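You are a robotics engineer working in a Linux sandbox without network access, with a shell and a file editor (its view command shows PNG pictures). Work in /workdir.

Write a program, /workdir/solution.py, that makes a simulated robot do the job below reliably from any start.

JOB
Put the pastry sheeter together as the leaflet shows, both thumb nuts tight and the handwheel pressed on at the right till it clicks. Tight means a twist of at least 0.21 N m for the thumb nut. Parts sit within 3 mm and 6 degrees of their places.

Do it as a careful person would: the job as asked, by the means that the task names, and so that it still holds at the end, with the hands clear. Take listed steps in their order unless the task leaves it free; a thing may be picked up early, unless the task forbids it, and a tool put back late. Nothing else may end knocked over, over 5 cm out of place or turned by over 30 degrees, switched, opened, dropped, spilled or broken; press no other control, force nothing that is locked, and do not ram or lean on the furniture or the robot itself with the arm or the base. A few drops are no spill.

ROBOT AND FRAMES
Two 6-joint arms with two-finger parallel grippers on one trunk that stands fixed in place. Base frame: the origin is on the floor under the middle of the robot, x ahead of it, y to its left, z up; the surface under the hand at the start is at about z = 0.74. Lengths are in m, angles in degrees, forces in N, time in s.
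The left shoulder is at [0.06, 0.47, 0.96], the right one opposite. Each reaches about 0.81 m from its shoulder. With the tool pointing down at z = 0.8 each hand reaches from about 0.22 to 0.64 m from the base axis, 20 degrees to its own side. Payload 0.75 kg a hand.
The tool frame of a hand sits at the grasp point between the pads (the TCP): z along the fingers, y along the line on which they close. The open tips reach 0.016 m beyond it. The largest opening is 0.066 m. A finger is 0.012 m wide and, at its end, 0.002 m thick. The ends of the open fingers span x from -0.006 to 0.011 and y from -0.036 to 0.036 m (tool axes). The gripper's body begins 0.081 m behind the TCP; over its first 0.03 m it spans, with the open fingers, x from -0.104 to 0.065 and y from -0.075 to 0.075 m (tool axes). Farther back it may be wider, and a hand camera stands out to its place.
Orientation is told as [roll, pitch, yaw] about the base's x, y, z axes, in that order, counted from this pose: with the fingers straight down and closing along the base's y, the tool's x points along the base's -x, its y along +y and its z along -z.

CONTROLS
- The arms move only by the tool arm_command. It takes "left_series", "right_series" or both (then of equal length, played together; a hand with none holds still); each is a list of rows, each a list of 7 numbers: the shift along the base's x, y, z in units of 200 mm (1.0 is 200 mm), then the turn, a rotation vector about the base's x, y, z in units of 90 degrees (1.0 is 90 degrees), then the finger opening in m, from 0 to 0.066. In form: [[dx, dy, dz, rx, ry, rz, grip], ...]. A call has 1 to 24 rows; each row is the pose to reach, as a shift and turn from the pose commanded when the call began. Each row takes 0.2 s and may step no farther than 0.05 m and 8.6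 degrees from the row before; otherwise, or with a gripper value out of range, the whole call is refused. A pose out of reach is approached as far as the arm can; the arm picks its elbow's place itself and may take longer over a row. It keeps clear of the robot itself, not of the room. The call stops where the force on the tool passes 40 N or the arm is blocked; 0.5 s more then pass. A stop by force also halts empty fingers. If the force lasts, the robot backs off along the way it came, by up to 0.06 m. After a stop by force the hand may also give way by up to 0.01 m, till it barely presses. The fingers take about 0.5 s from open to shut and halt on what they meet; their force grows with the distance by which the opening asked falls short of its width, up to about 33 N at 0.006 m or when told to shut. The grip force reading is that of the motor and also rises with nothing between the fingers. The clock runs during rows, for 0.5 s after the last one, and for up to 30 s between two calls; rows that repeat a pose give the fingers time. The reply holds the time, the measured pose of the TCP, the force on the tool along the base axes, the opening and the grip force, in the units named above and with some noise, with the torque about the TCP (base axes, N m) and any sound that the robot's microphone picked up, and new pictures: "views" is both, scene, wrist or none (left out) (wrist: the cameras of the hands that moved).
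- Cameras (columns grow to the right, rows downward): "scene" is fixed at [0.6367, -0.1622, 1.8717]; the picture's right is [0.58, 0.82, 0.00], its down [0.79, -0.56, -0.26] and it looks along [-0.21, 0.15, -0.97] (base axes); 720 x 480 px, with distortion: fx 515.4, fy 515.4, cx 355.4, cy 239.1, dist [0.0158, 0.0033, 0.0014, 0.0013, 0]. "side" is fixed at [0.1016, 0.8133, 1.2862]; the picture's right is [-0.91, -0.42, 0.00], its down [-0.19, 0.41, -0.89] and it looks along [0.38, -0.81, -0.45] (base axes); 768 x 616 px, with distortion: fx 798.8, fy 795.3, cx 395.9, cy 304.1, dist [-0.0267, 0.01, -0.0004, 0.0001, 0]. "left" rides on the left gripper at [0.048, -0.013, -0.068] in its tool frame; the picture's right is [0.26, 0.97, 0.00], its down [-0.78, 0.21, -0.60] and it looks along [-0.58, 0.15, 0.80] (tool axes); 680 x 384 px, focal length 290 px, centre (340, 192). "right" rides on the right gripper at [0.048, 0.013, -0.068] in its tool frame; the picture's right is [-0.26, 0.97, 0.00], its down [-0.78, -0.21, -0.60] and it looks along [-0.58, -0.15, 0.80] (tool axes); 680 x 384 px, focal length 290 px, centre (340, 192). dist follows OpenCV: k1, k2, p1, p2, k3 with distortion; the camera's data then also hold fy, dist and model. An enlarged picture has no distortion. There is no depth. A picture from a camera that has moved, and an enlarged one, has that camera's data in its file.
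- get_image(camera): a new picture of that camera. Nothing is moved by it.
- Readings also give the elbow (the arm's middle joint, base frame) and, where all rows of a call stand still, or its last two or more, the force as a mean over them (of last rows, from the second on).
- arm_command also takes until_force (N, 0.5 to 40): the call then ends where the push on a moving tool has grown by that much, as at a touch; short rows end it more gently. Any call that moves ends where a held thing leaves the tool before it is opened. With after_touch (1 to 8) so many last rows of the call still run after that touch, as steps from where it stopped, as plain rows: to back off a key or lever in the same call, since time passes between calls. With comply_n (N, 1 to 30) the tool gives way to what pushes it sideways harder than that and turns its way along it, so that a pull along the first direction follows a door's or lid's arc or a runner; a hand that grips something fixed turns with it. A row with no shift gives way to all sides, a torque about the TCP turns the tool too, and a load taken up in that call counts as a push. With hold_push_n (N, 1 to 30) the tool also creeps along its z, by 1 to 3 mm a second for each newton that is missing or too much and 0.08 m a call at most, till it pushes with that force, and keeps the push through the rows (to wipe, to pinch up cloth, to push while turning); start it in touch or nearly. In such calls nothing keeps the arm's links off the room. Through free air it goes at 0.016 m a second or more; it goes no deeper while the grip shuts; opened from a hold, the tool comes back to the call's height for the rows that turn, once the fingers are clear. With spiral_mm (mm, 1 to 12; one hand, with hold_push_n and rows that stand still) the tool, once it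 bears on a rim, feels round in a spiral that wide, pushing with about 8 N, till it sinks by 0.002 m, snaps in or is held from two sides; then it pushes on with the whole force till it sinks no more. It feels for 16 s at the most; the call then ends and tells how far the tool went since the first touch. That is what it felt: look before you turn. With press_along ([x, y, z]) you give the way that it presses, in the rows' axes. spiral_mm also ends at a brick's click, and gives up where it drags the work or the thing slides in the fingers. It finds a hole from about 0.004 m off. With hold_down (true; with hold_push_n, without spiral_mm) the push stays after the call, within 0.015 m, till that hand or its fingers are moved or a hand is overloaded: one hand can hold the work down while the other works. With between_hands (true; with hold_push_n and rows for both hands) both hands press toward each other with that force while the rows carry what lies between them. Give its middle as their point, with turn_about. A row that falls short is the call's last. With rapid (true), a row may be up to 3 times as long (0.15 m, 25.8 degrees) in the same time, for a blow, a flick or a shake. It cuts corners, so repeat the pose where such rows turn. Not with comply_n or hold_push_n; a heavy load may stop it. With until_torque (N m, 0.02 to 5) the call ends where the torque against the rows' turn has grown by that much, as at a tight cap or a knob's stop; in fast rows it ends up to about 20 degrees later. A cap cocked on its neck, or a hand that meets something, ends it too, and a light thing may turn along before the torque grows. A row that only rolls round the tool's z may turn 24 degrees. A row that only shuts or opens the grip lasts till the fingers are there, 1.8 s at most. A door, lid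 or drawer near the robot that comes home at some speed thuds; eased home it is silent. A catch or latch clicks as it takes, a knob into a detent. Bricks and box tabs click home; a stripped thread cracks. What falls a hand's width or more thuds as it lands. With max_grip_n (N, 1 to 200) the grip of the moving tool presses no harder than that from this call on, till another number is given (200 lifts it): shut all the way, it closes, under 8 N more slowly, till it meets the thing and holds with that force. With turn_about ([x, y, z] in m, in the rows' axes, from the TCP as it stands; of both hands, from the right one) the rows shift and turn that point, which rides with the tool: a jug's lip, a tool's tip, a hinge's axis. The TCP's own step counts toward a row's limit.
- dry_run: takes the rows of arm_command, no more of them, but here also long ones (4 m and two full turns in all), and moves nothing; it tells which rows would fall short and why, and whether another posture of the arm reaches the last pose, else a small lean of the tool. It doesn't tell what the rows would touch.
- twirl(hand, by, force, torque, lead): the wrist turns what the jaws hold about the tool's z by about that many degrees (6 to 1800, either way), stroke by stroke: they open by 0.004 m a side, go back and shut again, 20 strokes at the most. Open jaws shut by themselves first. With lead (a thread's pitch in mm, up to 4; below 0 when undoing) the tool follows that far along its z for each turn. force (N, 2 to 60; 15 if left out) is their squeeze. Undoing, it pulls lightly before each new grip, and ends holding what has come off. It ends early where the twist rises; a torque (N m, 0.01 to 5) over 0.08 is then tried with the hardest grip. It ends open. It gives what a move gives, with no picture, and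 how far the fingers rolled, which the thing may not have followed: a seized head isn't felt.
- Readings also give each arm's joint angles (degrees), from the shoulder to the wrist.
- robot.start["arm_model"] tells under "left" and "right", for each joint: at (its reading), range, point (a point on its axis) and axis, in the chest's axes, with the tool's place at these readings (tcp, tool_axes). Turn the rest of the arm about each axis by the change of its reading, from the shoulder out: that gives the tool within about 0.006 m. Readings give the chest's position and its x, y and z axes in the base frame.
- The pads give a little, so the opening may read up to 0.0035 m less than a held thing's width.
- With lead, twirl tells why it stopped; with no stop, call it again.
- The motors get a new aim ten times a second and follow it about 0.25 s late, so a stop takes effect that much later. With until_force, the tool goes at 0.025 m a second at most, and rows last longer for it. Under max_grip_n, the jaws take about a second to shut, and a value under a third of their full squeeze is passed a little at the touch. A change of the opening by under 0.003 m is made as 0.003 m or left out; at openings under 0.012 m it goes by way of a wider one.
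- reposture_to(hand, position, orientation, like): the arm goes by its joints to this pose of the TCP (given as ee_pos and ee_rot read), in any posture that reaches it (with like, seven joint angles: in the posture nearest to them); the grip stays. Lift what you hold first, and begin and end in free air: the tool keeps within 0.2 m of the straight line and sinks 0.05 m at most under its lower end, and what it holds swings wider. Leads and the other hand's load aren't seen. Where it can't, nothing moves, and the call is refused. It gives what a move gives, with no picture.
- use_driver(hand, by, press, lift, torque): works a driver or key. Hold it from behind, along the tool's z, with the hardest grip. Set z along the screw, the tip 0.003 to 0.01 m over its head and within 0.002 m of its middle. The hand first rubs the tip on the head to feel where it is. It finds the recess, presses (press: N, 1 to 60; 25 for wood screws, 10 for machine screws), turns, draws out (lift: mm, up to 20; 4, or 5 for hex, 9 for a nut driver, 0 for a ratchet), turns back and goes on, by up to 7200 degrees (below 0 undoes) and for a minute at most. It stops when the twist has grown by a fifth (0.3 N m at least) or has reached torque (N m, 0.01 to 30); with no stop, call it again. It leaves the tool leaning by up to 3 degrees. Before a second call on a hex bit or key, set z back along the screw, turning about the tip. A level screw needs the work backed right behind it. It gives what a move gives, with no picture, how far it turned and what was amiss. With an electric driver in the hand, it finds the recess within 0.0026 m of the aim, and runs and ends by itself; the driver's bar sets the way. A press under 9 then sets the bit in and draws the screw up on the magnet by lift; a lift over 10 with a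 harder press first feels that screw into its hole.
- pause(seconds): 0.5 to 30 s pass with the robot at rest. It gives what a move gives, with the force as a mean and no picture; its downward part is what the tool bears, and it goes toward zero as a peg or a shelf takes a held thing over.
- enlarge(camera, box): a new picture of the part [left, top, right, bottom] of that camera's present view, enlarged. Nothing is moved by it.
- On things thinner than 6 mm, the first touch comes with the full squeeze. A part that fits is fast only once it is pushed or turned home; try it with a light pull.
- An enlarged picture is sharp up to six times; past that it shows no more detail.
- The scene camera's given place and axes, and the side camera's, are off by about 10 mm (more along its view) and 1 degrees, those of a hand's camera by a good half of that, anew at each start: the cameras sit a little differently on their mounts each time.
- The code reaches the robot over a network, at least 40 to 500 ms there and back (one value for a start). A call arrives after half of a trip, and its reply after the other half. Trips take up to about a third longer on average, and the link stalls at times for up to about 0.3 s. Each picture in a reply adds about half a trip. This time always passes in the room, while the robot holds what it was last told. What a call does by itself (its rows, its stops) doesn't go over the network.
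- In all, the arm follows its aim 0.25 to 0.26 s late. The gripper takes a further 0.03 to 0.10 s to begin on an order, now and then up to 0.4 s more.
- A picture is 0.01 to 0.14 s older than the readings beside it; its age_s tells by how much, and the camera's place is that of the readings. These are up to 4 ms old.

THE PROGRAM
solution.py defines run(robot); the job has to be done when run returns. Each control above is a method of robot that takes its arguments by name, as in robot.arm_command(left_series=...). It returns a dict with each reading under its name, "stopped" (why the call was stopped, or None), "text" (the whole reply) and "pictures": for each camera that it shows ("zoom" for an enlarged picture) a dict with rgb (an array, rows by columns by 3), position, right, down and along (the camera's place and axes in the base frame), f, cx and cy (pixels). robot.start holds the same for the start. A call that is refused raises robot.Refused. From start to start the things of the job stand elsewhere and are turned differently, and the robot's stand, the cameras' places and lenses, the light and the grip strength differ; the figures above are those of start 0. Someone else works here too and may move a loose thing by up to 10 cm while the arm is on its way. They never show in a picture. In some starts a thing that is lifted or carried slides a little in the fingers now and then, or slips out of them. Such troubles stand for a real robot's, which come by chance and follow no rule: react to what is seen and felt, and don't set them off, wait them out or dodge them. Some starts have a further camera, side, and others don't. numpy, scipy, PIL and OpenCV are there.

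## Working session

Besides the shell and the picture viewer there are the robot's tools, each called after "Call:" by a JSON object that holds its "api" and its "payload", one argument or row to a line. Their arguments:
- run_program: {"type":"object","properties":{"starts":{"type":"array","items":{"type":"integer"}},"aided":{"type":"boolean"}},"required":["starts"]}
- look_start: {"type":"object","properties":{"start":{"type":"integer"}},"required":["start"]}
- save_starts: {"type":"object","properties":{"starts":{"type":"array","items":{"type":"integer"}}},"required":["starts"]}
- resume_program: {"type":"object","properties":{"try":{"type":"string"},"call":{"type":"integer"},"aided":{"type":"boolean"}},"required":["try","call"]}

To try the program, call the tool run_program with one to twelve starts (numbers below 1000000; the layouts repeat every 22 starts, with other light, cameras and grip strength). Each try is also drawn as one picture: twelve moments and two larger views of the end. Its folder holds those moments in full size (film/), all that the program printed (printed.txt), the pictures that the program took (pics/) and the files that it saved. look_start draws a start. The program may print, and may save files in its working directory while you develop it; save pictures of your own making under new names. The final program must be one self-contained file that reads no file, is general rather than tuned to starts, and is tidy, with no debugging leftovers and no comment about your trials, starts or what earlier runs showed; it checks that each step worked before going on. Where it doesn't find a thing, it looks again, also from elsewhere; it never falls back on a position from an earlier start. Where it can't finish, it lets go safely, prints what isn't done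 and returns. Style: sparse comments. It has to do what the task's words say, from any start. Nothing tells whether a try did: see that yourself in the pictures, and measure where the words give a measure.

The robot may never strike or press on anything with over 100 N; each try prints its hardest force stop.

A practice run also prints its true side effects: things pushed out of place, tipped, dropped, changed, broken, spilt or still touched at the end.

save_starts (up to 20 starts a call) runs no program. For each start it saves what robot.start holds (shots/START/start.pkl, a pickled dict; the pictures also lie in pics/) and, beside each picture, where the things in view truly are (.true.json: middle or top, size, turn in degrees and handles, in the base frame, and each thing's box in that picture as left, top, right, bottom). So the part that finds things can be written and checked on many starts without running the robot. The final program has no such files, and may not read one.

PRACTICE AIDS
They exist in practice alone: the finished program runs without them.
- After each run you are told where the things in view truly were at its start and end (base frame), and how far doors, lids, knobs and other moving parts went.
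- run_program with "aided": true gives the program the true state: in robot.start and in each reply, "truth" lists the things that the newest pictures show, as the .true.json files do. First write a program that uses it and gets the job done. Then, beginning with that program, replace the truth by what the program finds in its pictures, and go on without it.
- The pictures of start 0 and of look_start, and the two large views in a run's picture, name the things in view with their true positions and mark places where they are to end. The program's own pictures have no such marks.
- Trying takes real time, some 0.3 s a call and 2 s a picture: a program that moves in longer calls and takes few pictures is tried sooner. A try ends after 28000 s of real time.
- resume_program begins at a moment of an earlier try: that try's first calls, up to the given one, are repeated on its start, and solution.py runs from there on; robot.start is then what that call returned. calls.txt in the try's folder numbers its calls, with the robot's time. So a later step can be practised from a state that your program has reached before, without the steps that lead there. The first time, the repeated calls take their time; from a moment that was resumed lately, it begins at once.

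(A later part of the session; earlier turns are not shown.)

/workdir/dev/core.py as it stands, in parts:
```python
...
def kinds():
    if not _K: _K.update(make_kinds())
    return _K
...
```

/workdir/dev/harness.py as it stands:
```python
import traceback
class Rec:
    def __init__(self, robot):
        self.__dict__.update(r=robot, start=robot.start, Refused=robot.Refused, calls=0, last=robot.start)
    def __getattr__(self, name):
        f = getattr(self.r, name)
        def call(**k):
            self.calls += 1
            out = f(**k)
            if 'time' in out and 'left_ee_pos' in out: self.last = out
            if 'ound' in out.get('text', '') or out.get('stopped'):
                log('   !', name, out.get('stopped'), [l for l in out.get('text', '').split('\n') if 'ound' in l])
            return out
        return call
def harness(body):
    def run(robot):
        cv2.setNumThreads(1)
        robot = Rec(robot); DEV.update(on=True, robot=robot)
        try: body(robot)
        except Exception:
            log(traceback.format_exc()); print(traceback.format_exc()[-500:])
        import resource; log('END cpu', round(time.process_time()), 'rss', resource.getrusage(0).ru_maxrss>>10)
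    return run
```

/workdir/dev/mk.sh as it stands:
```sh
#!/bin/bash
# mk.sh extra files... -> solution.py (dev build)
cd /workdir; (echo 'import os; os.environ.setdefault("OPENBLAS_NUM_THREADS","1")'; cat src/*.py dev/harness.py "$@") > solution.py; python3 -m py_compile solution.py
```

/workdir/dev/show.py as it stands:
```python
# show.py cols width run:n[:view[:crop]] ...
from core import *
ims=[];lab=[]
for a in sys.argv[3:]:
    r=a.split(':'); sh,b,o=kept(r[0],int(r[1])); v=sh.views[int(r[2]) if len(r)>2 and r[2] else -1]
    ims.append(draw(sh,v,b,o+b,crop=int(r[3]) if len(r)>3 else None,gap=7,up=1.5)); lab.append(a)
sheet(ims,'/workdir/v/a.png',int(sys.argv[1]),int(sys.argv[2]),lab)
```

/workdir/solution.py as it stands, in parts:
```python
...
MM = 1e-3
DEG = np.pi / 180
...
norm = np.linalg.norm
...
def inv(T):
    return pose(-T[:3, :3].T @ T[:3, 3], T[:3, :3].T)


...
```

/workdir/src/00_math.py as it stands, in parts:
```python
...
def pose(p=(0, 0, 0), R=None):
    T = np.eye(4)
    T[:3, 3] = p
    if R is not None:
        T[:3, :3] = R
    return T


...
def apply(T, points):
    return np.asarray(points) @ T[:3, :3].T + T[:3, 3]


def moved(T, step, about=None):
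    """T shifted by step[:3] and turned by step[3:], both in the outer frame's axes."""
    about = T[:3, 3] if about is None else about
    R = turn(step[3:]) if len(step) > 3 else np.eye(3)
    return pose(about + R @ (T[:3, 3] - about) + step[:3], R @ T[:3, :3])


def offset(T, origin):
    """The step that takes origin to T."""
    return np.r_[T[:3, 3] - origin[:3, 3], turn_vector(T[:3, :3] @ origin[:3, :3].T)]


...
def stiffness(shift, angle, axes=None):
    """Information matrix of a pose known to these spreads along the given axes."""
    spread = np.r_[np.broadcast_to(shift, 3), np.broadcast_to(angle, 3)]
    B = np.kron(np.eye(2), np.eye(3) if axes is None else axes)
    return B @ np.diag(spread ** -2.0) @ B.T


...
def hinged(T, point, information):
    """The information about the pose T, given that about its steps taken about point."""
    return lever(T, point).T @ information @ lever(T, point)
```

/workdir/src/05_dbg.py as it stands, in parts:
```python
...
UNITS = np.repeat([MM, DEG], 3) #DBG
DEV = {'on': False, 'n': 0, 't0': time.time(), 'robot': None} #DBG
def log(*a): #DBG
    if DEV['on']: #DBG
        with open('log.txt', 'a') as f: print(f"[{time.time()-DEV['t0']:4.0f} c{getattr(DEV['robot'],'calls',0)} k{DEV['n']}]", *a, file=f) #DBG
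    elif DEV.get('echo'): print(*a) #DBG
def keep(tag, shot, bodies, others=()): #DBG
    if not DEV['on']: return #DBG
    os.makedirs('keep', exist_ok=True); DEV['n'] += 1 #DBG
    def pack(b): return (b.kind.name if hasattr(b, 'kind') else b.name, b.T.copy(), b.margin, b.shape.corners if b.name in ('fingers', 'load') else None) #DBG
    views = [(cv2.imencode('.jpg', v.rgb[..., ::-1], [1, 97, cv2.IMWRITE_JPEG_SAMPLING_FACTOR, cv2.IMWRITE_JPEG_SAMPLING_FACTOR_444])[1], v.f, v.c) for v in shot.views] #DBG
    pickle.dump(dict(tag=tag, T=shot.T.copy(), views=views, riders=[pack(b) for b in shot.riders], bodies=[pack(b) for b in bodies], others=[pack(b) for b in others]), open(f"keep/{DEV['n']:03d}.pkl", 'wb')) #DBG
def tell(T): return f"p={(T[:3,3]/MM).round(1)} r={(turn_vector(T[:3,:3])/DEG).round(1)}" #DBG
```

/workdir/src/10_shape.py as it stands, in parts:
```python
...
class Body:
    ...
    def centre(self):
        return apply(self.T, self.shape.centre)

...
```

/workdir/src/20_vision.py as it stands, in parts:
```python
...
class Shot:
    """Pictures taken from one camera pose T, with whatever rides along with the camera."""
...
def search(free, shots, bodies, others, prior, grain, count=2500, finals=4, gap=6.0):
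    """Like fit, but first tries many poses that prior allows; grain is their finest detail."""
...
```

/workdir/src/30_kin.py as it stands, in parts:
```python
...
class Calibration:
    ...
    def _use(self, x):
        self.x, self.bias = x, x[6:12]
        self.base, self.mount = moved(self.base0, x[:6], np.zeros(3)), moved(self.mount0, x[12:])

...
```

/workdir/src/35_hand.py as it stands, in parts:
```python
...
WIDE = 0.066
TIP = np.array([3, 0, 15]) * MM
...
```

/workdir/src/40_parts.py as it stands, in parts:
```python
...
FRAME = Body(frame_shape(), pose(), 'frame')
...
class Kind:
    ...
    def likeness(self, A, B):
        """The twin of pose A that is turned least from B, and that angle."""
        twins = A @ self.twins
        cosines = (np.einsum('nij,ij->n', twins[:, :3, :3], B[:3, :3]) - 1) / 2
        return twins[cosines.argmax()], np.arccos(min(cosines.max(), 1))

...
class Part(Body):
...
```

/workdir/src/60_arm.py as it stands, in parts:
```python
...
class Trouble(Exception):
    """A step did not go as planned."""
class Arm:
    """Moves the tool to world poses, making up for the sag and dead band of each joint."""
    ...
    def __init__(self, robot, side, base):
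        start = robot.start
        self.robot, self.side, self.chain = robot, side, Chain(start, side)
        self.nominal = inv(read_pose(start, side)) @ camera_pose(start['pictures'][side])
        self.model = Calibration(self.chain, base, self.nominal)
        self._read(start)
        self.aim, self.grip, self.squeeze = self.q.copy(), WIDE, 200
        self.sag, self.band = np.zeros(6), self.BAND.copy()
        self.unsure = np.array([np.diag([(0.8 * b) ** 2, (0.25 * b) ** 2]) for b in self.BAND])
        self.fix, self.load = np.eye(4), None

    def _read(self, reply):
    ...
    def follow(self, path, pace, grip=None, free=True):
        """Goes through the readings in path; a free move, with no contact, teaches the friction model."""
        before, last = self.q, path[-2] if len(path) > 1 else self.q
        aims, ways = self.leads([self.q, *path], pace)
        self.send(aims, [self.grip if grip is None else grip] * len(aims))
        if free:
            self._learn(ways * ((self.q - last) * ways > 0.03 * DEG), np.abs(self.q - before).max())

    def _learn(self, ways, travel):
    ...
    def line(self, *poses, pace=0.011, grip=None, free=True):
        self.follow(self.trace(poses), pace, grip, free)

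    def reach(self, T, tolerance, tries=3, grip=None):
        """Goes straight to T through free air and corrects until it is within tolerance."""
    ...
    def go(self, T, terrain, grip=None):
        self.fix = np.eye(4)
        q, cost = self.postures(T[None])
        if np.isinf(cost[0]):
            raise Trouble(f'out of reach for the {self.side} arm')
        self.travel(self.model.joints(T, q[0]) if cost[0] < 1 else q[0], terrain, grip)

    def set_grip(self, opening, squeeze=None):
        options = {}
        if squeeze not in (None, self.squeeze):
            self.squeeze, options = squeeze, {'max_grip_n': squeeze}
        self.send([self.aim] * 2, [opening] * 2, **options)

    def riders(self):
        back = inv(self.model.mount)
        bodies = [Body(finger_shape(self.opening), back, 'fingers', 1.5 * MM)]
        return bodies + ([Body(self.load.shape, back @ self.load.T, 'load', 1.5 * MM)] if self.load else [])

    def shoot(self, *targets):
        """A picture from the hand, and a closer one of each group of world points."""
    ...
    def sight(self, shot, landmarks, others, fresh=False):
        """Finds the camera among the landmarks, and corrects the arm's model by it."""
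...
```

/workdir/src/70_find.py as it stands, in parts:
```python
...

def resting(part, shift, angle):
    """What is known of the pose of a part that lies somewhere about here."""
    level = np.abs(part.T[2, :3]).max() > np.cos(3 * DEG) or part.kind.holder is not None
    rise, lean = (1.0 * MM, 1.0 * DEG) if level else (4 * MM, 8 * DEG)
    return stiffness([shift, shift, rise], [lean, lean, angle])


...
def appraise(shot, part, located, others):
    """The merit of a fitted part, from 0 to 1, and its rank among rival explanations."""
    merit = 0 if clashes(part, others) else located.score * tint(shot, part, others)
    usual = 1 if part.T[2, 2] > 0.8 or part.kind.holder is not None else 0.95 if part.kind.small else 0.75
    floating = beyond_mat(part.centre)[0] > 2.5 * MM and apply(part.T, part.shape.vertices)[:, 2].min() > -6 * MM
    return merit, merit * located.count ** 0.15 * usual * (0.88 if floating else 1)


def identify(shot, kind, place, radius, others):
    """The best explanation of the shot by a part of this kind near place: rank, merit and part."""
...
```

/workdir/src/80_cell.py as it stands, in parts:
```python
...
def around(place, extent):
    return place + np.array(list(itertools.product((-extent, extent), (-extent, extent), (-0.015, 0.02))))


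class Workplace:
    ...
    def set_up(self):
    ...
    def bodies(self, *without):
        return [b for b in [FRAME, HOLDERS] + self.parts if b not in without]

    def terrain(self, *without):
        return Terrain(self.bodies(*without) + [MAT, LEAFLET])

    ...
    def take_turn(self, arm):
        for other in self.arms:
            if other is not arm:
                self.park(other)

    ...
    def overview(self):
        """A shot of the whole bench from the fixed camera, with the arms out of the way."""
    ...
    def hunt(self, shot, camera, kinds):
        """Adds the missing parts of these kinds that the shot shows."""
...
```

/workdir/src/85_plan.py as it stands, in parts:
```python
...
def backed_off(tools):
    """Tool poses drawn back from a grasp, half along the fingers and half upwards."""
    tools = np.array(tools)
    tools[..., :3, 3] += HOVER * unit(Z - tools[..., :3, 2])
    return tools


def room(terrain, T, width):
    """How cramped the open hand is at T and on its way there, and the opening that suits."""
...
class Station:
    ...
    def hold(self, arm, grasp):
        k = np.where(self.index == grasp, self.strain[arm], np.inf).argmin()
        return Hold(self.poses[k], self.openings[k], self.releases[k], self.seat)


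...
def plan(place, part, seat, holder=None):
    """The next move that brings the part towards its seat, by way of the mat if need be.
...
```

```bash
cd /workdir && cat > src/90_job.py <<'E'
# ---------------------------------------------------------------- the job

class Job(Workplace):

    def filled(self, seat):
        return any(p.seat is seat for p in self.parts)

    def loose(self, kind):
        return [p for p in self.parts if p.kind is kind and not p.seat]

    def find(self, kind):
        """Looks for a loose part of this kind, first from the fixed camera and then from the hands."""
        self.hunt(self.overview(), 'scene', self.kinds.values())
        if not self.loose(kind):
            raise Trouble(f'no {kind.name} is in sight')

    def recheck(self, arm, part):
        """Looks at a loose part from close by, and finds it again if it has moved a little."""
        kind, place = part.kind, part.centre
        shot = arm.shoot(around(place, min(kind.shape.radius, 0.06) + 0.006))
        others = self.bodies(part)
        located = search(part, [shot], [part], others, resting(part, 3 * MM, 3 * DEG, 2 * MM), 0.8 * MM, 800, 2, 4)
        merit, rank = appraise(shot, part, located, others)
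        log(f' recheck {part.name} {located.score:.2f} {merit:.2f} n {located.count}', tell(part.T), 'by', (part.centre - place) / MM) #DBG
        if merit < 0.6 or kind.small:
            other = identify(shot, kind, place, 0.016 if kind.small else 0.04, others)
            log(f'   identify {other[1]:.2f} rank {other[0]:.2f} vs {rank:.2f}', other[2] and tell(other[2].T)) #DBG
            if other[0] > 1.03 * rank:
                merit, part.T = other[1], other[2].T
        keep('recheck', shot, [part], others) #DBG
        if merit < 0.42:
            self.parts.remove(part)
            raise Trouble(f'the {kind.name} is no longer where it was')

    def approach(self, part, seat):
        """Brings a hand near the part, with a plan that suits the part's true pose."""
        move = plan(self, part, seat)
        for _ in range(4):
            self.take_turn(move.arm)
            move.arm.go(backed_off(move.start.T @ move.grasp.T), self.terrain(), move.start.opening)
            self.recheck(move.arm, part)
            T, angle = part.kind.likeness(part.T, move.start.T)
            shift = norm(offset(T @ move.grasp.T, move.start.T @ move.grasp.T)[:3])
            if angle < 12 * DEG and shift < 8 * MM:
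                cramped, move.start.opening = room(self.terrain(part), T @ move.grasp.T, move.grasp.width)
                if cramped < 3 or shift < 2 * MM and np.isfinite(cramped):
                    move.start.T = T
                    return move
            move = plan(self, part, seat)
        raise Trouble(f'the {part.name} keeps eluding the hand')

    def pick(self, part, move):
        arm, T = move.arm, move.start.T @ move.grasp.T
        arm.line(moved(T, 0.7 * offset(backed_off(T), T)), grip=move.start.opening)
        arm.line(T)
        miss = arm.reach(T, 1.3 * MM, 2)
        log(f' at grasp', offset(arm.tool, T) / UNITS) #DBG
        if miss < 3.5 * MM:
            arm.set_grip(0, part.kind.squeeze)
        log(f' shut {arm.opening/MM:.1f} of {move.grasp.width/MM:.1f} force', arm.reply[arm.side + '_gripper_force'], offset(arm.tool, T) / UNITS) #DBG
        if miss >= 3.5 * MM or not max(move.grasp.width - 4.5 * MM, 0.4 * MM) < arm.opening < move.grasp.width + 2.5 * MM:
            part.failures[arm.side, move.grasp] = part.failures.get((arm.side, move.grasp), 0) + 3
            arm.set_grip(max(move.start.opening, min(arm.opening + 6 * MM, WIDE)))
            arm.line(backed_off(T))
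            raise Trouble(f'the fingers missed the {part.name}')
        self.parts.remove(part)
        load = inv(arm.tool) @ move.start.T
        load[1, 3] -= (inv(arm.tool) @ T)[1, 3]
        arm.take(Part(part.kind, load), move.grasp.width)
        arm.line(moved(arm.tool, 0.04 * Z), free=False)
        self.feel(arm, arm.shoot(arm.load_box()))

    def feel(self, arm, shot, settled=False):
        """Finds how the part sits between the fingers."""
        tool = shot.T @ inv(arm.model.mount)
        part, bare = Part(arm.load.kind, tool @ arm.load.T), Shot(shot.T, shot.views, shot.riders[:1])
        start = part.T
        best = None
        for scale in (0.4, 1, 4)[not settled:]:
            part.T = start
            spread = stiffness(np.array([2.5, 0.7 / scale, 2.5]) * MM * scale, np.array([2, 5 * scale, 2]) * DEG, tool[:3, :3])
            prior = hinged(part.T, apply(tool, 0.01 * Z), spread)
            located = search(part, [bare], [part], self.bodies(), prior, 0.7 * MM * scale ** 0.5, int(600 * scale ** 0.7), 2, 4)
            if best is None or located.score > best.score + 0.05:
                best = located
            if best.score > 0.6:
                break
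        part.T = best.T
        log(f' feel {best.score:.2f} n {best.count} scale {scale}', offset(inv(tool) @ best.T, arm.load.T) / UNITS, 'sd', np.sqrt(np.diag(np.linalg.inv(best.information))) / UNITS) #DBG
        keep('feel', bare, [part], self.bodies()) #DBG
        if best.score < 0.3:
            raise Trouble(f'the {part.name} cannot be made out in the hand')
        arm.load.T = inv(tool) @ best.T
        shot.riders = arm.riders()

    def let_go(self, arm, opening):
        """Opens the fingers and draws the hand back. Returns the part."""
        part = Part(arm.load.kind, arm.tool @ arm.load.T)
        here = arm.tool
        arm.line(here, free=False)
        arm.set_grip(opening)
        arm.take(None, 0)
        self.parts.append(part)
        arm.line(backed_off(here), free=False)
        return part

    def set_down(self, arm, hold):
        T = hold.T @ inv(arm.load.T)
        arm.go(moved(T, 0.025 * Z), self.terrain())
        self.feel(arm, arm.shoot(arm.load_box()), True)
        T = hold.T @ inv(arm.load.T)
        arm.reach(moved(T, 6 * MM * Z), 1.5 * MM, 2)
        arm.line(moved(T, -4 * MM * Z), pace=0.004, free=False)
        log(' set down', offset(arm.tool, T) / UNITS) #DBG
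        part = self.let_go(arm, hold.opening)
        part.T = pose(part.T[:3, 3] * [1, 1, 0] + hold.T[2, 3] * Z, hold.T[:3, :3])

    def align(self, arm, hold):
        """Measures the sheeter and the held part in one shot."""
        part = apply(arm.tool @ arm.load.T, arm.load.shape.vertices)
        shot = arm.shoot(np.vstack([arm.load_box(), arm.load_box() + hold.seat.way * 0.03]))
        self.feel(arm, shot, True)
        if not arm.sight(shot, [FRAME], self.bodies()):
            raise Trouble('the sheeter cannot be made out from the hand')

    def insert(self, arm, hold):
        seat = hold.seat

        def tool(height):
            return pose(-seat.way * height) @ hold.T @ inv(arm.load.T)

        def height():
            return (hold.T[:3, 3] - apply(arm.tool, arm.load.T[:3, 3])) @ seat.way

        def error(): #DBG
            return offset(arm.tool @ arm.load.T, hold.T) / UNITS #DBG

        arm.go(tool(seat.entry + 0.014), self.terrain())
        inside = max(seat.entry - 7 * MM, hold.release - 3 * MM)
        for attempt in range(10):
            if attempt % 2 == 0:
                self.align(arm, hold)
            arm.reach(tool(seat.entry + 2.5 * MM), 0.5 * MM, 3)
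            log('  above', error()) #DBG
            arm.line(tool(inside), pace=0.004, free=False)
            log('  peck ', error()) #DBG
            if height() < seat.entry - 2.5 * MM:
                break
            arm.line(tool(seat.entry + 6 * MM), free=False)
        else:
            raise Trouble(f'the {seat.label} does not enter')
        for push in (0, 5, 12, 20):
            arm.line(tool(hold.release - push * MM), pace=0.008, free=False)
            log('  down ', push, error()) #DBG
            if height() < hold.release + 1.5 * MM:
                break
        part = self.let_go(arm, hold.opening)
        part.T, part.seat = seat.T.copy(), seat
        self.inspect(arm, part)

    def inspect(self, arm, part):
        seat = part.seat
        shot = arm.shoot(apply(part.T, part.shape.vertices))
        arm.sight(shot, [FRAME], self.bodies())
        others = self.bodies(part)
        located = search(part, [shot], [part], others, stiffness([1 * MM, 1 * MM, 3 * MM], 2 * DEG), 0.7 * MM, 600, 2, 4)
        log(f' inspect {seat.label} {located.score:.2f} n {located.count}', offset(part.T, seat.T) / UNITS) #DBG
        keep('inspect', shot, [part], others) #DBG

    def advance(self, seat):
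        arm = next((a for a in self.arms if a.load), None)
        if arm is None:
            if not self.loose(seat.kind):
                self.find(seat.kind)
            part = max(self.loose(seat.kind), key=lambda p: p.centre[1])
            move = self.approach(part, seat)
            self.pick(part, move)
            arm = move.arm
        move = plan(self, arm.load, seat, arm)
        (self.insert if move.end.seat else self.set_down)(arm, move.end)

    def assemble(self, last=None):
        for seat in self.seats[:last]:
            for _ in range(8):
                if self.filled(seat):
                    break
                log('==', seat.label) #DBG
                self.advance(seat)
                checkpoint(self) #DBG
E
python3 - <<'E'
import re
s=open('/workdir/src/60_arm.py').read()
s=s.replace("self.fix, self.load = np.eye(4), None\n","self.fix, self.load, self.width = np.eye(4), None, 0\n")
s=s.replace('''    def riders(self):''','''    def take(self, load, width):
        """Notes what the fingers hold: a part with its pose in the tool's frame, or None."""
        self.load, self.width = load, width
        self.unsure[:, 0, 0] += (0.3 * DEG) ** 2

    def load_box(self):
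        """World points of the held part, as far as it is near the fingers."""
        points = apply(self.load.T, self.load.kind.skin)
        return apply(self.tool, points[norm(points - TIP, axis=1) < 0.06])

    def riders(self):''')
open('/workdir/src/60_arm.py','w').write(s)
s=open('/workdir/src/70_find.py').read()
s=s.replace("def resting(part, shift, angle):","def resting(part, shift, angle, rise=1.0 * MM):")
s=s.replace("rise, lean = (1.0 * MM, 1.0 * DEG) if level","rise, lean = (rise, 1.0 * DEG) if level")
open('/workdir/src/70_find.py','w').write(s)
E
cat >> src/05_dbg.py <<'E'
def checkpoint(job): #DBG
    if DEV['on']: save_state(job) #DBG
E
cat >> dev/harness.py <<'E'
ARM_STATE = ('q', 'aim', 'grip', 'squeeze', 'sag', 'band', 'unsure', 'fix', 'width', 'opening')
def slim(start):
    s = {k: v for k, v in start.items() if k != 'pictures'}
    s['pictures'] = {n: {k: v for k, v in p.items() if k != 'rgb'} for n, p in start['pictures'].items()}
    return s
def save_state(job):
    r = DEV['robot']
    d = dict(start=slim(r.start), scene=job.scene, calls=r.calls,
             parts=[(p.name, p.T, job.seats.index(p.seat) if p.seat else None) for p in job.parts],
             arms=[dict({k: getattr(a, k) for k in ARM_STATE}, base0=a.model.base0, x=a.model.x, cov=a.model.covariance,
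                        sightings=a.model.sightings, load=a.load and (a.load.name, a.load.T)) for a in job.arms])
    pickle.dump(d, open(f'ck_{r.calls}.pkl', 'wb')); log('checkpoint', r.calls)
def restore(robot, run, call):
    import glob
    d = pickle.load(open(sorted(glob.glob(f'/workdir/runs/{run}*/ck_{call}.pkl'), key=len)[0], 'rb'))
    robot.start, robot.calls = d['start'], d['calls']
    job = Job(robot); job.scene = d['scene']; job.arms = []
    for name, T, seat in d['parts']:
        p = Part(job.kinds[name], T); p.seat = None if seat is None else job.seats[seat]; job.parts.append(p)
    for side, s in zip(('left', 'right'), d['arms']):
        a = Arm(robot, side, s['base0']); job.arms.append(a)
        for k in ARM_STATE: setattr(a, k, s[k])
        a.model._use(s['x']); a.model.covariance, a.model.sightings = s['cov'], s['sightings']
        a.load = s['load'] and Part(job.kinds[s['load'][0]], s['load'][1])
    return job
E
cat > dev/x_go.py <<'E'
@harness
def run(robot):
    job = Job(robot)
    job.set_up()
    job.hunt(job.overview(), 'scene', job.kinds.values())
    checkpoint(job)
    job.assemble(LAST)
E
echo "LAST=4" > dev/x_par.py; dev/mk.sh dev/x_par.py dev/x_go.py && echo ok
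```

```text
ok
```

Call:
{"api": "run_program", "payload": {
  "starts": [0,7]
}}

```text
start 0: the program ran to its end; ended at 148 s after 81 calls; force stops 0; side effects: sh pan is still touched; picture: runs/015_start0/film.png
truly, at the start (base frame, m): flour pan middle [0.354, -0.331, 0.763], turned -101.0 degrees; lower bearing middle [0.407, 0.236, 0.768], turned -177.0 degrees; lower bearing middle [0.351, 0.204, 0.768], turned -1.0 degrees; gap block middle [0.431, 0.154, 0.775], turned 113.0 degrees; gap block middle [0.521, 0.404, 0.775], turned -32.0 degrees; top block middle [0.498, 0.126, 0.768], turned -110.0 degrees; top block middle [0.426, 0.355, 0.768], turned 93.0 degrees; steel roller middle [0.563, 0.251, 0.777], turned -11.0 degrees; wooden roller middle [0.643, 0.243, 0.777], turned -11.0 degrees; dough table middle [0.439, -0.317, 0.766], turned -101.0 degrees; dough table middle [0.487, -0.439, 0.766], turned -102.0 degrees; finger guard middle [0.331, 0.011, 0.777], turned -101.0 degrees; bridge plate middle [0.482, 0.276, 0.777], turned -101.0 degrees; thumb nut middle [0.282, -0.286, 0.764], turned -101.0 degrees; thumb nut middle [0.354, -0.45, 0.749], turned 172.0 degrees; handwheel middle [0.314, -0.188, 0.793], turned -11.0 degrees
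truly, at the end (base frame, m): flour pan middle [0.501, -0.026, 0.795], turned 81.0 degrees; lower bearing middle [0.407, 0.236, 0.768], turned -177.0 degrees; lower bearing middle [0.351, 0.204, 0.768], turned -1.0 degrees; gap block middle [0.431, 0.154, 0.775], turned 113.0 degrees; gap block middle [0.521, 0.404, 0.775], turned -32.0 degrees; top block middle [0.498, 0.126, 0.768], turned -110.0 degrees; top block middle [0.426, 0.355, 0.768], turned 93.0 degrees; steel roller middle [0.563, 0.251, 0.777], turned -11.0 degrees; wooden roller middle [0.643, 0.243, 0.777], turned -11.0 degrees; dough table middle [0.439, -0.317, 0.766], turned -101.0 degrees; dough table middle [0.487, -0.439, 0.766], turned -102.0 degrees; finger guard middle [0.331, 0.011, 0.777], turned -101.0 degrees; bridge plate middle [0.482, 0.276, 0.777], turned -101.0 degrees; thumb nut middle [0.282, -0.286, 0.764], turned -101.0 degrees; thumb nut middle [0.354, -0.45, 0.749], turned 172.0 degrees; handwheel middle [0.314, -0.188, 0.793], turned -11.0 degrees
m.reach(tool(seat.entry + 2.5 * MM), 0.5 * MM, 3)
    ~~~~~~~~~^^^^^^^^^^^^^^^^^^^^^^^^^^^^^^^^^^^^^^^^^^
  File "solution.py", line 1132, in reach
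    self.line(T, grip=grip)
    ~~~~~~~~~^^^^^^^^^^^^^^
  File "solution.py", line 1124, in line
    self.follow(self.trace(poses), pace, grip, free)
                ~~~~~~~~~~^^^^^^^
  File "solution.py", line 1118, in trace
    raise Trouble(f'the {self.side} arm cannot go straight there')
<run_path>.Trouble: the right arm cannot go straight there

start 7: the program ran to its end; ended at 304 s after 131 calls; force stops 0; side effects: none; picture: runs/015_start7/film.png
truly, at the start (base frame, m): flour pan middle [0.375, -0.377, 0.763], turned -88.0 degrees; lower bearing middle [0.339, 0.1, 0.768], turned -59.0 degrees; lower bearing middle [0.287, 0.327, 0.768], turned 3.0 degrees; gap block middle [0.373, 0.437, 0.757], turned -149.0 degrees; gap block middle [0.228, 0.211, 0.775], turned -24.0 degrees; top block middle [0.264, 0.079, 0.768], turned -94.0 degrees; top block middle [0.444, 0.089, 0.768], turned 128.0 degrees; steel roller middle [0.445, 0.237, 0.777], turned 2.0 degrees; wooden roller middle [0.525, 0.248, 0.777], turned 2.0 degrees; dough table middle [0.46, -0.366, 0.766], turned 93.0 degrees; dough table middle [0.607, -0.397, 0.765], turned -151.0 degrees; finger guard middle [0.275, -0.05, 0.777], turned -88.0 degrees; bridge plate middle [0.361, 0.242, 0.777], turned -88.0 degrees; thumb nut middle [0.252, -0.339, 0.764], turned 165.0 degrees; thumb nut middle [0.275, -0.414, 0.764], turned 38.0 degrees; handwheel middle [0.303, -0.248, 0.793], turned 2.0 degrees
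truly, at the end (base frame, m): flour pan middle [0.447, -0.043, 0.781], turned 93.0 degrees; lower bearing middle [0.34, 0.098, 0.768], turned -53.0 degrees; lower bearing middle [0.442, 0.04, 0.808], turned -89.0 degrees; gap block middle [0.373, 0.437, 0.757], turned -149.0 degrees; gap block middle [0.228, 0.211, 0.775], turned -24.0 degrees; top block middle [0.264, 0.079, 0.768], turned -94.0 degrees; top block middle [0.444, 0.089, 0.768], turned 128.0 degrees; steel roller middle [0.445, 0.237, 0.777], turned 2.0 degrees; wooden roller middle [0.525, 0.248, 0.777], turned 2.0 degrees; dough table middle [0.46, -0.366, 0.766], turned 93.0 degrees; dough table middle [0.607, -0.397, 0.765], turned -151.0 degrees; finger guard middle [0.275, -0.05, 0.777], turned -88.0 degrees; bridge plate middle [0.361, 0.242, 0.777], turned -88.0 degrees; thumb nut middle [0.252, -0.339, 0.764], turned 165.0 degrees; thumb nut middle [0.275, -0.414, 0.764], turned 38.0 degrees; handwheel middle [0.303, -0.248, 0.793], turned 2.0 degrees
lution.py", line 1969, in run
    try: body(robot)
         ~~~~^^^^^^^
  File "solution.py", line 2006, in run
    job.assemble(LAST)
    ~~~~~~~~~~~~^^^^^^
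  File "solution.py", line 1949, in assemble
    self.advance(seat)
    ~~~~~~~~~~~~^^^^^^
  File "solution.py", line 1938, in advance
    self.pick(part, move)
    ~~~~~~~~~^^^^^^^^^^^^
  File "solution.py", line 1826, in pick
    raise Trouble(f'the fingers missed the {part.name}')
<run_path>.Trouble: the fingers missed the lower bearing
```

```bash
cd /workdir/runs && for r in 015_start0 015_start7; do echo $r; sed -n '/checkpoint/,$p' $r/log.txt | grep -v '^ \|^Traceback' | cut -c1-200; done
```

```text
015_start0
[ 131 c69 k31] checkpoint 69
[ 131 c69 k31] == flour pan
[ 132 c69 k31]  plan flour pan: right g69 w45 cost 5.9 via 0 tilt [15, 17] open 58 rel 0 
[ 136 c71 k31]  recheck flour pan 0.88 0.88 n 459 p=[ -80.8 -329.6   -0.6] r=[-0.1  0.1  0.2] by [-0.79 -0.31 -0.29]
[ 138 c75 k32]  at grasp [ 1.12  0.05  0.02 -0.68 -0.55  1.24]
[ 142 c76 k32]  shut 44.2 of 44.8 force 13.0 [ 2.27 -0.04  0.21 -0.47 -0.73  1.19]
[ 146 c78 k32]  feel 0.72 n 698 scale 1 [-0.69 -0.46  0.26 -0.4   0.59 -0.66] sd [0.09 0.45 0.13 0.13 0.44 0.05]
[ 147 c78 k33]  plan flour pan: right g221 w45 cost 4.1 via 0 tilt [17] open 58 rel 0 
[ 163 c81 k33]  feel 0.80 n 715 scale 1 [ -2.67   0.1    3.06  -0.57 -11.26  -0.42] sd [0.11 0.37 0.11 0.15 0.42 0.11]
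[ 163 c81 k34]   sight right wrong 0.8 score 0.86 n 336 [-0.27 -0.93  0.35 -0.02 -0.04 -0.05]
[ 163 c81 k35] Traceback (most recent call last):
<run_path>.Trouble: the right arm cannot go straight there

[ 163 c81 k35] END cpu 33 rss 226
015_start7
[ 146 c66 k31] checkpoint 66
[ 146 c66 k31] == flour pan
[ 148 c66 k31]  plan flour pan: right g196 w3 cost 2.0 via 0 tilt [3, 0] open 16 rel 0 
[ 155 c68 k31]  recheck flour pan 0.83 0.83 n 299 p=[ -81.1 -328.8   -1.4] r=[0.1 1.1 0. ] by [-1.98 -0.32 -0.81]
[ 159 c72 k32]  at grasp [ 0.9   1.89 -0.07  0.4  -0.09 -0.67]
[ 162 c73 k32]  shut 2.2 of 2.6 force 16.1 [ 2.51  1.92  0.04  0.49 -0.49 -0.57]
[ 168 c75 k32]  feel 0.73 n 186 scale 1 [-0.22 -1.09 -0.59  3.6   0.32  0.67] sd [0.33 2.51 0.44 0.69 1.52 0.22]
[ 170 c75 k33]  plan flour pan: right g221 w3 cost 0.3 via 0 tilt [3] open 16 rel 0 
[ 198 c78 k33]  feel 0.65 n 183 scale 0.4 [-0.49 -0.03  1.68  1.82  2.17  2.92] sd [0.31 1.03 0.43 0.81 1.13 0.38]
[ 198 c78 k34]   sight right wrong 0.8 score 0.89 n 131 [-0.56 -0.03  0.47 -0.1  -0.38 -0.01]
[ 218 c81 k35]   above [ 0.3   0.09 10.22 -0.07 -0.02 -0.31]
[ 226 c82 k35]   peck  [ 2.15  1.24  2.    0.75 -0.7  -0.3 ]
[ 233 c83 k35]   down  0 [ 1.73  1.13  2.44  0.44 -0.41 -0.31]
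[ 240 c84 k35]   down  5 [ 1.94  1.82  1.09  0.65 -0.71  0.01]
[ 260 c89 k35]   sight right wrong 0.8 score 0.84 n 537 [ 0.34 -0.04  0.73  0.05 -0.15 -0.07]
[ 260 c89 k36]  inspect flour pan 0.83 n 638 [ 1.58  0.71 -0.99  0.17  0.09  1.74]
[ 260 c89 k37] checkpoint 89
[ 260 c89 k37] == left lower bearing
[ 261 c89 k37]  plan left lower bearing: left g66 w21 cost 1.4 via 0 tilt [45, 45] open 34 rel 2 
[ 274 c94 k37]  recheck lower bearing 0.74 0.74 n 474 p=[-145.4  377.    -1.8] r=[-0.1 -0.2 91. ] by [-0.34  1.94 -1.79]
[ 275 c94 k37]    identify 0.74 rank 1.87 vs 1.87 p=[-145.4  377.    -1.6] r=[-0.1 -0.2 91. ]
[ 279 c97 k38]  at grasp [ 0.21 -0.28 -0.43  0.05 -0.01 -0.32]
[ 282 c98 k38]  shut 20.0 of 20.7 force 30.4 [ 0.31 -0.09 -0.43  0.05  0.06 -0.15]
[ 289 c101 k38]  feel 0.87 n 805 scale 1 [-0.17  0.94 -0.06  0.59  0.04 -0.09] sd [0.05 0.05 0.1  0.12 0.13 0.08]
[ 290 c101 k39]  plan left lower bearing: left g240 w21 cost 1.8 via 0 tilt [45] open 34 rel 2 
[ 302 c104 k39]  feel 0.86 n 761 scale 0.4 [-0.14 -0.02 -0.07  0.21 -0.91  0.33] sd [0.06 0.05 0.1  0.12 0.13 0.08]
[ 302 c104 k40]   sight left wrong 0.6 score 0.81 n 702 [-0.87  1.14  1.65  0.    0.03  0.02]
[ 314 c107 k41]   above [-3.6  -3.84 94.68  0.03 -0.08 -0.56]
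[ 319 c108 k41]   peck  [-2.99 -4.25 94.35  0.04 -0.69 -0.96]
[ 332 c112 k41]   above [ 0.    0.3  93.8   0.17  0.23 -0.11]
[ 335 c113 k41]   peck  [-0.72 -0.15 88.39  0.24  0.02 -0.04]
[ 346 c114 k41]   down  0 [-0.74  0.06  3.23 -0.07  0.35 -0.55]
[ 357 c119 k41]   sight left wrong 0.6 score 0.79 n 1668 [-0.62  1.36  1.35  0.01  0.05 -0.01]
[ 357 c119 k42]  inspect left lower bearing 0.86 n 311 [ 0.36 -0.19 -0.65  0.28  0.46 -0.61]
[ 357 c119 k43] checkpoint 119
[ 357 c119 k43] == right lower bearing
[ 358 c119 k43]  plan right lower bearing: right g20 w21 cost 1.1 via 0 tilt [31, 30] open 34 rel 2 
[ 375 c125 k43]  recheck lower bearing 0.85 0.85 n 369 p=[-101.9  148.6   -1.2] r=[-0.4  0.4 29.3] by [-1.81  1.34 -0.98]
[ 376 c125 k43]    identify 0.86 rank 2.08 vs 2.07 p=[-101.9  148.5   -1.1] r=[-0.4  0.4 29.3]
[ 381 c129 k44]  at grasp [-1.64 -5.67 -3.28 -1.69  0.4  -0.4 ]
[ 381 c129 k44]  shut 33.5 of 20.7 force 0.1 [-1.64 -5.67 -3.28 -1.69  0.4  -0.4 ]
[ 386 c131 k44] Traceback (most recent call last):
<run_path>.Trouble: the fingers missed the lower bearing

[ 386 c131 k44] END cpu 38 rss 241
```

```bash
cd /workdir/dev && export OMP_NUM_THREADS=1 && python3 show.py 3 520 015_start0:33 015_start0:34 015_start0:35:0 015_start7:40 015_start7:41 015_start7:44; sed -n '100,135p' ../runs/015_start7/calls.txt | cut -c1-260
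```

```text
100 234.3 s get_image
101 235.1 s enlarge
102 242.1 s arm_command
103 242.6 s get_image
104 243.4 s enlarge
105 245.3 s arm_command
106 246.8 s arm_command
107 248.2 s arm_command
108 250.1 s arm_command
109 251.6 s arm_command
110 253.2 s arm_command
111 254.8 s arm_command
112 256.2 s arm_command
113 257.9 s arm_command
114 262.2 s arm_command
115 263.6 s arm_command
116 265.3 s arm_command
117 267.7 s arm_command
118 268.2 s get_image
119 268.9 s enlarge
120 276.5 s arm_command
121 279.4 s arm_command
122 285.5 s arm_command
123 290.1 s arm_command
124 290.6 s get_image
125 291.4 s enlarge
126 293.9 s arm_command
127 296.0 s arm_command
128 297.5 s arm_command
129 298.9 s arm_command
130 301.4 s arm_command
131 303.8 s arm_command
```

View /workdir/v/a.png

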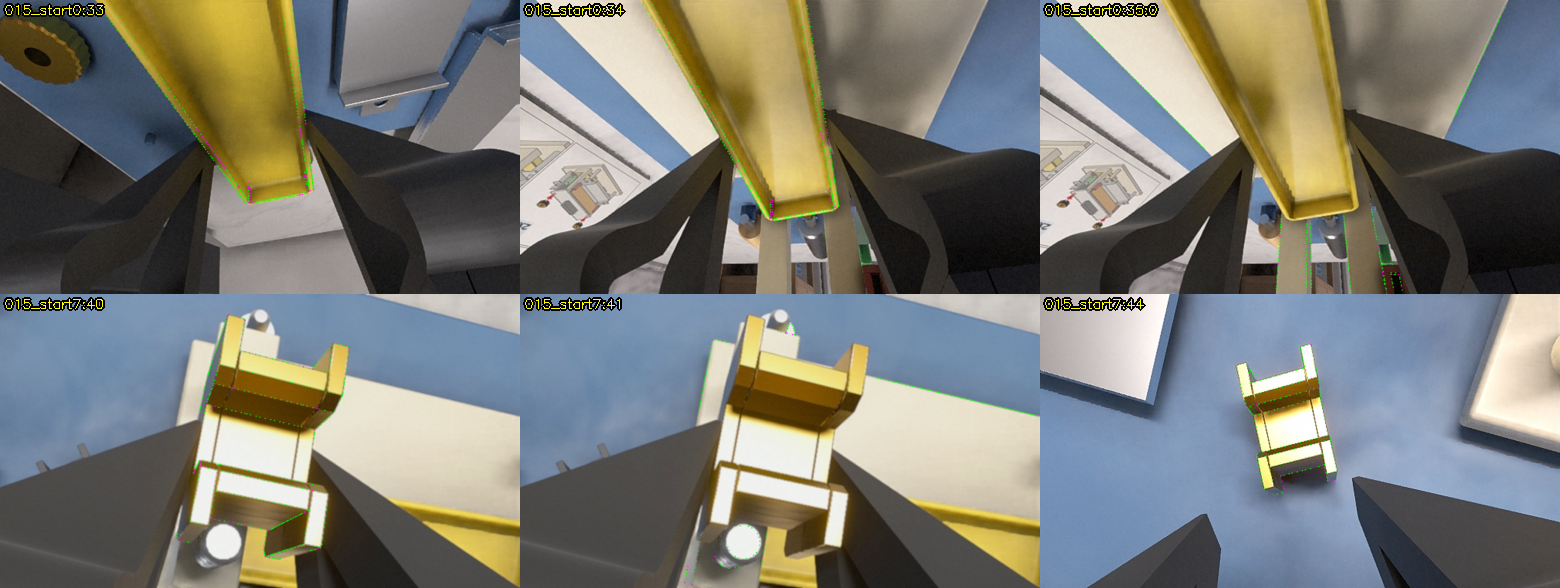

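```bash
cd /workdir && python3 - <<'E'
s=open('/workdir/src/60_arm.py').read()
s=s.replace('''        if free:
            self._learn(''','''        moves(self, before, path, aims, ways, free) #DBG
        if free:
            self._learn(''')
open('/workdir/src/60_arm.py','w').write(s)
E
cat >> src/05_dbg.py <<'E'
def moves(arm, before, path, aims, ways, free): #DBG
    if not DEV['on']: return #DBG
    with open('moves.pkl', 'ab') as f: pickle.dump(dict(call=DEV['robot'].calls, side=arm.side, before=before, path=path, aims=aims, ways=ways, free=free, q=arm.q, sag=arm.sag.copy(), band=arm.band.copy(), load=arm.load and arm.load.name, force=arm.reply[arm.side + '_contact_force'], miss=offset(arm.model.tool(arm.q), arm.model.tool(path[-1]))), f) #DBG
E
cat > dev/mv.py <<'E'
import pickle,sys,glob,numpy as np
np.set_printoptions(suppress=True,precision=2,linewidth=200,floatmode='fixed',sign=' ')
D=np.pi/180
def moves(run):
    out=[]
    with open(sorted(glob.glob(f'/workdir/runs/{run}*/moves.pkl'),key=len)[0],'rb') as f:
        while True:
            try: out.append(pickle.load(f))
            except EOFError: return out
if __name__=='__main__':
    a,b=(int(v) for v in sys.argv[2:4]) if len(sys.argv)>2 else (0,1e9)
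    for m in moves(sys.argv[1]):
        if a<=m['call']<=b:
            print(m['call'],m['side'][0],'F' if m['free'] else 'c',(m['load'] or '-')[:3].ljust(3),''.join('-0+'[int(w)+1] for w in m['ways']),'d',((m['path'][-1]-m['before'])/D)[:3],'q-aim',(m['q']-m['aims'][-1])/D,'err',((m['q']-m['path'][-1])/D)[:3],'mm',m['miss'][:3]*1e3)
E
cat > dev/x_res.py <<'E'
@harness
def run(robot):
    job = restore(robot, RUN, CALL)
    job.assemble(LAST)
E
echo "LAST=4; RUN='015_start7'; CALL=89" > dev/x_par.py; dev/mk.sh dev/x_par.py dev/x_res.py && echo ok
```

```text
ok
```

Call:
{"api": "resume_program", "payload": {
  "try": "015_start7",
  "call": 89
}}

```text
start 7: the program ran to its end; ended at 354 s after 61 calls; force stops 0; side effects: none; picture: runs/016_start7/film.png
truly, at the start (base frame, m): flour pan middle [0.375, -0.377, 0.763], turned -88.0 degrees; lower bearing middle [0.339, 0.1, 0.768], turned -59.0 degrees; lower bearing middle [0.287, 0.327, 0.768], turned 3.0 degrees; gap block middle [0.373, 0.437, 0.757], turned -149.0 degrees; gap block middle [0.228, 0.211, 0.775], turned -24.0 degrees; top block middle [0.264, 0.079, 0.768], turned -94.0 degrees; top block middle [0.444, 0.089, 0.768], turned 128.0 degrees; steel roller middle [0.445, 0.237, 0.777], turned 2.0 degrees; wooden roller middle [0.525, 0.248, 0.777], turned 2.0 degrees; dough table middle [0.46, -0.366, 0.766], turned 93.0 degrees; dough table middle [0.607, -0.397, 0.765], turned -151.0 degrees; finger guard middle [0.275, -0.05, 0.777], turned -88.0 degrees; bridge plate middle [0.361, 0.242, 0.777], turned -88.0 degrees; thumb nut middle [0.252, -0.339, 0.764], turned 165.0 degrees; thumb nut middle [0.275, -0.414, 0.764], turned 38.0 degrees; handwheel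 middle [0.303, -0.248, 0.793], turned 2.0 degrees
truly, at the end (base frame, m): flour pan middle [0.447, -0.043, 0.781], turned 93.0 degrees; lower bearing middle [0.447, -0.13, 0.808], turned -88.0 degrees; lower bearing middle [0.442, 0.04, 0.808], turned -87.0 degrees; gap block middle [0.373, 0.437, 0.757], turned -149.0 degrees; gap block middle [0.228, 0.211, 0.775], turned -24.0 degrees; top block middle [0.264, 0.079, 0.768], turned -94.0 degrees; top block middle [0.444, 0.089, 0.768], turned 128.0 degrees; steel roller middle [0.445, 0.237, 0.777], turned 2.0 degrees; wooden roller middle [0.525, 0.248, 0.777], turned 2.0 degrees; dough table middle [0.46, -0.366, 0.766], turned 93.0 degrees; dough table middle [0.607, -0.397, 0.765], turned -151.0 degrees; finger guard middle [0.275, -0.05, 0.777], turned -88.0 degrees; bridge plate middle [0.361, 0.242, 0.777], turned -88.0 degrees; thumb nut middle [0.252, -0.339, 0.764], turned 165.0 degrees; thumb nut middle [0.275, -0.414, 0.764], turned 38.0 degrees; handwheel middle [0.303, -0.248, 0.793], turned 2.0 degrees
olution.py", line 1973, in run
    try: body(robot)
         ~~~~^^^^^^^
  File "solution.py", line 2007, in run
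    job.assemble(LAST)
    ~~~~~~~~~~~~^^^^^^
  File "solution.py", line 1953, in assemble
    self.advance(seat)
    ~~~~~~~~~~~~^^^^^^
  File "solution.py", line 1942, in advance
    self.pick(part, move)
    ~~~~~~~~~^^^^^^^^^^^^
  File "solution.py", line 1830, in pick
    raise Trouble(f'the fingers missed the {part.name}')
<run_path>.Trouble: the fingers missed the steel roller
```

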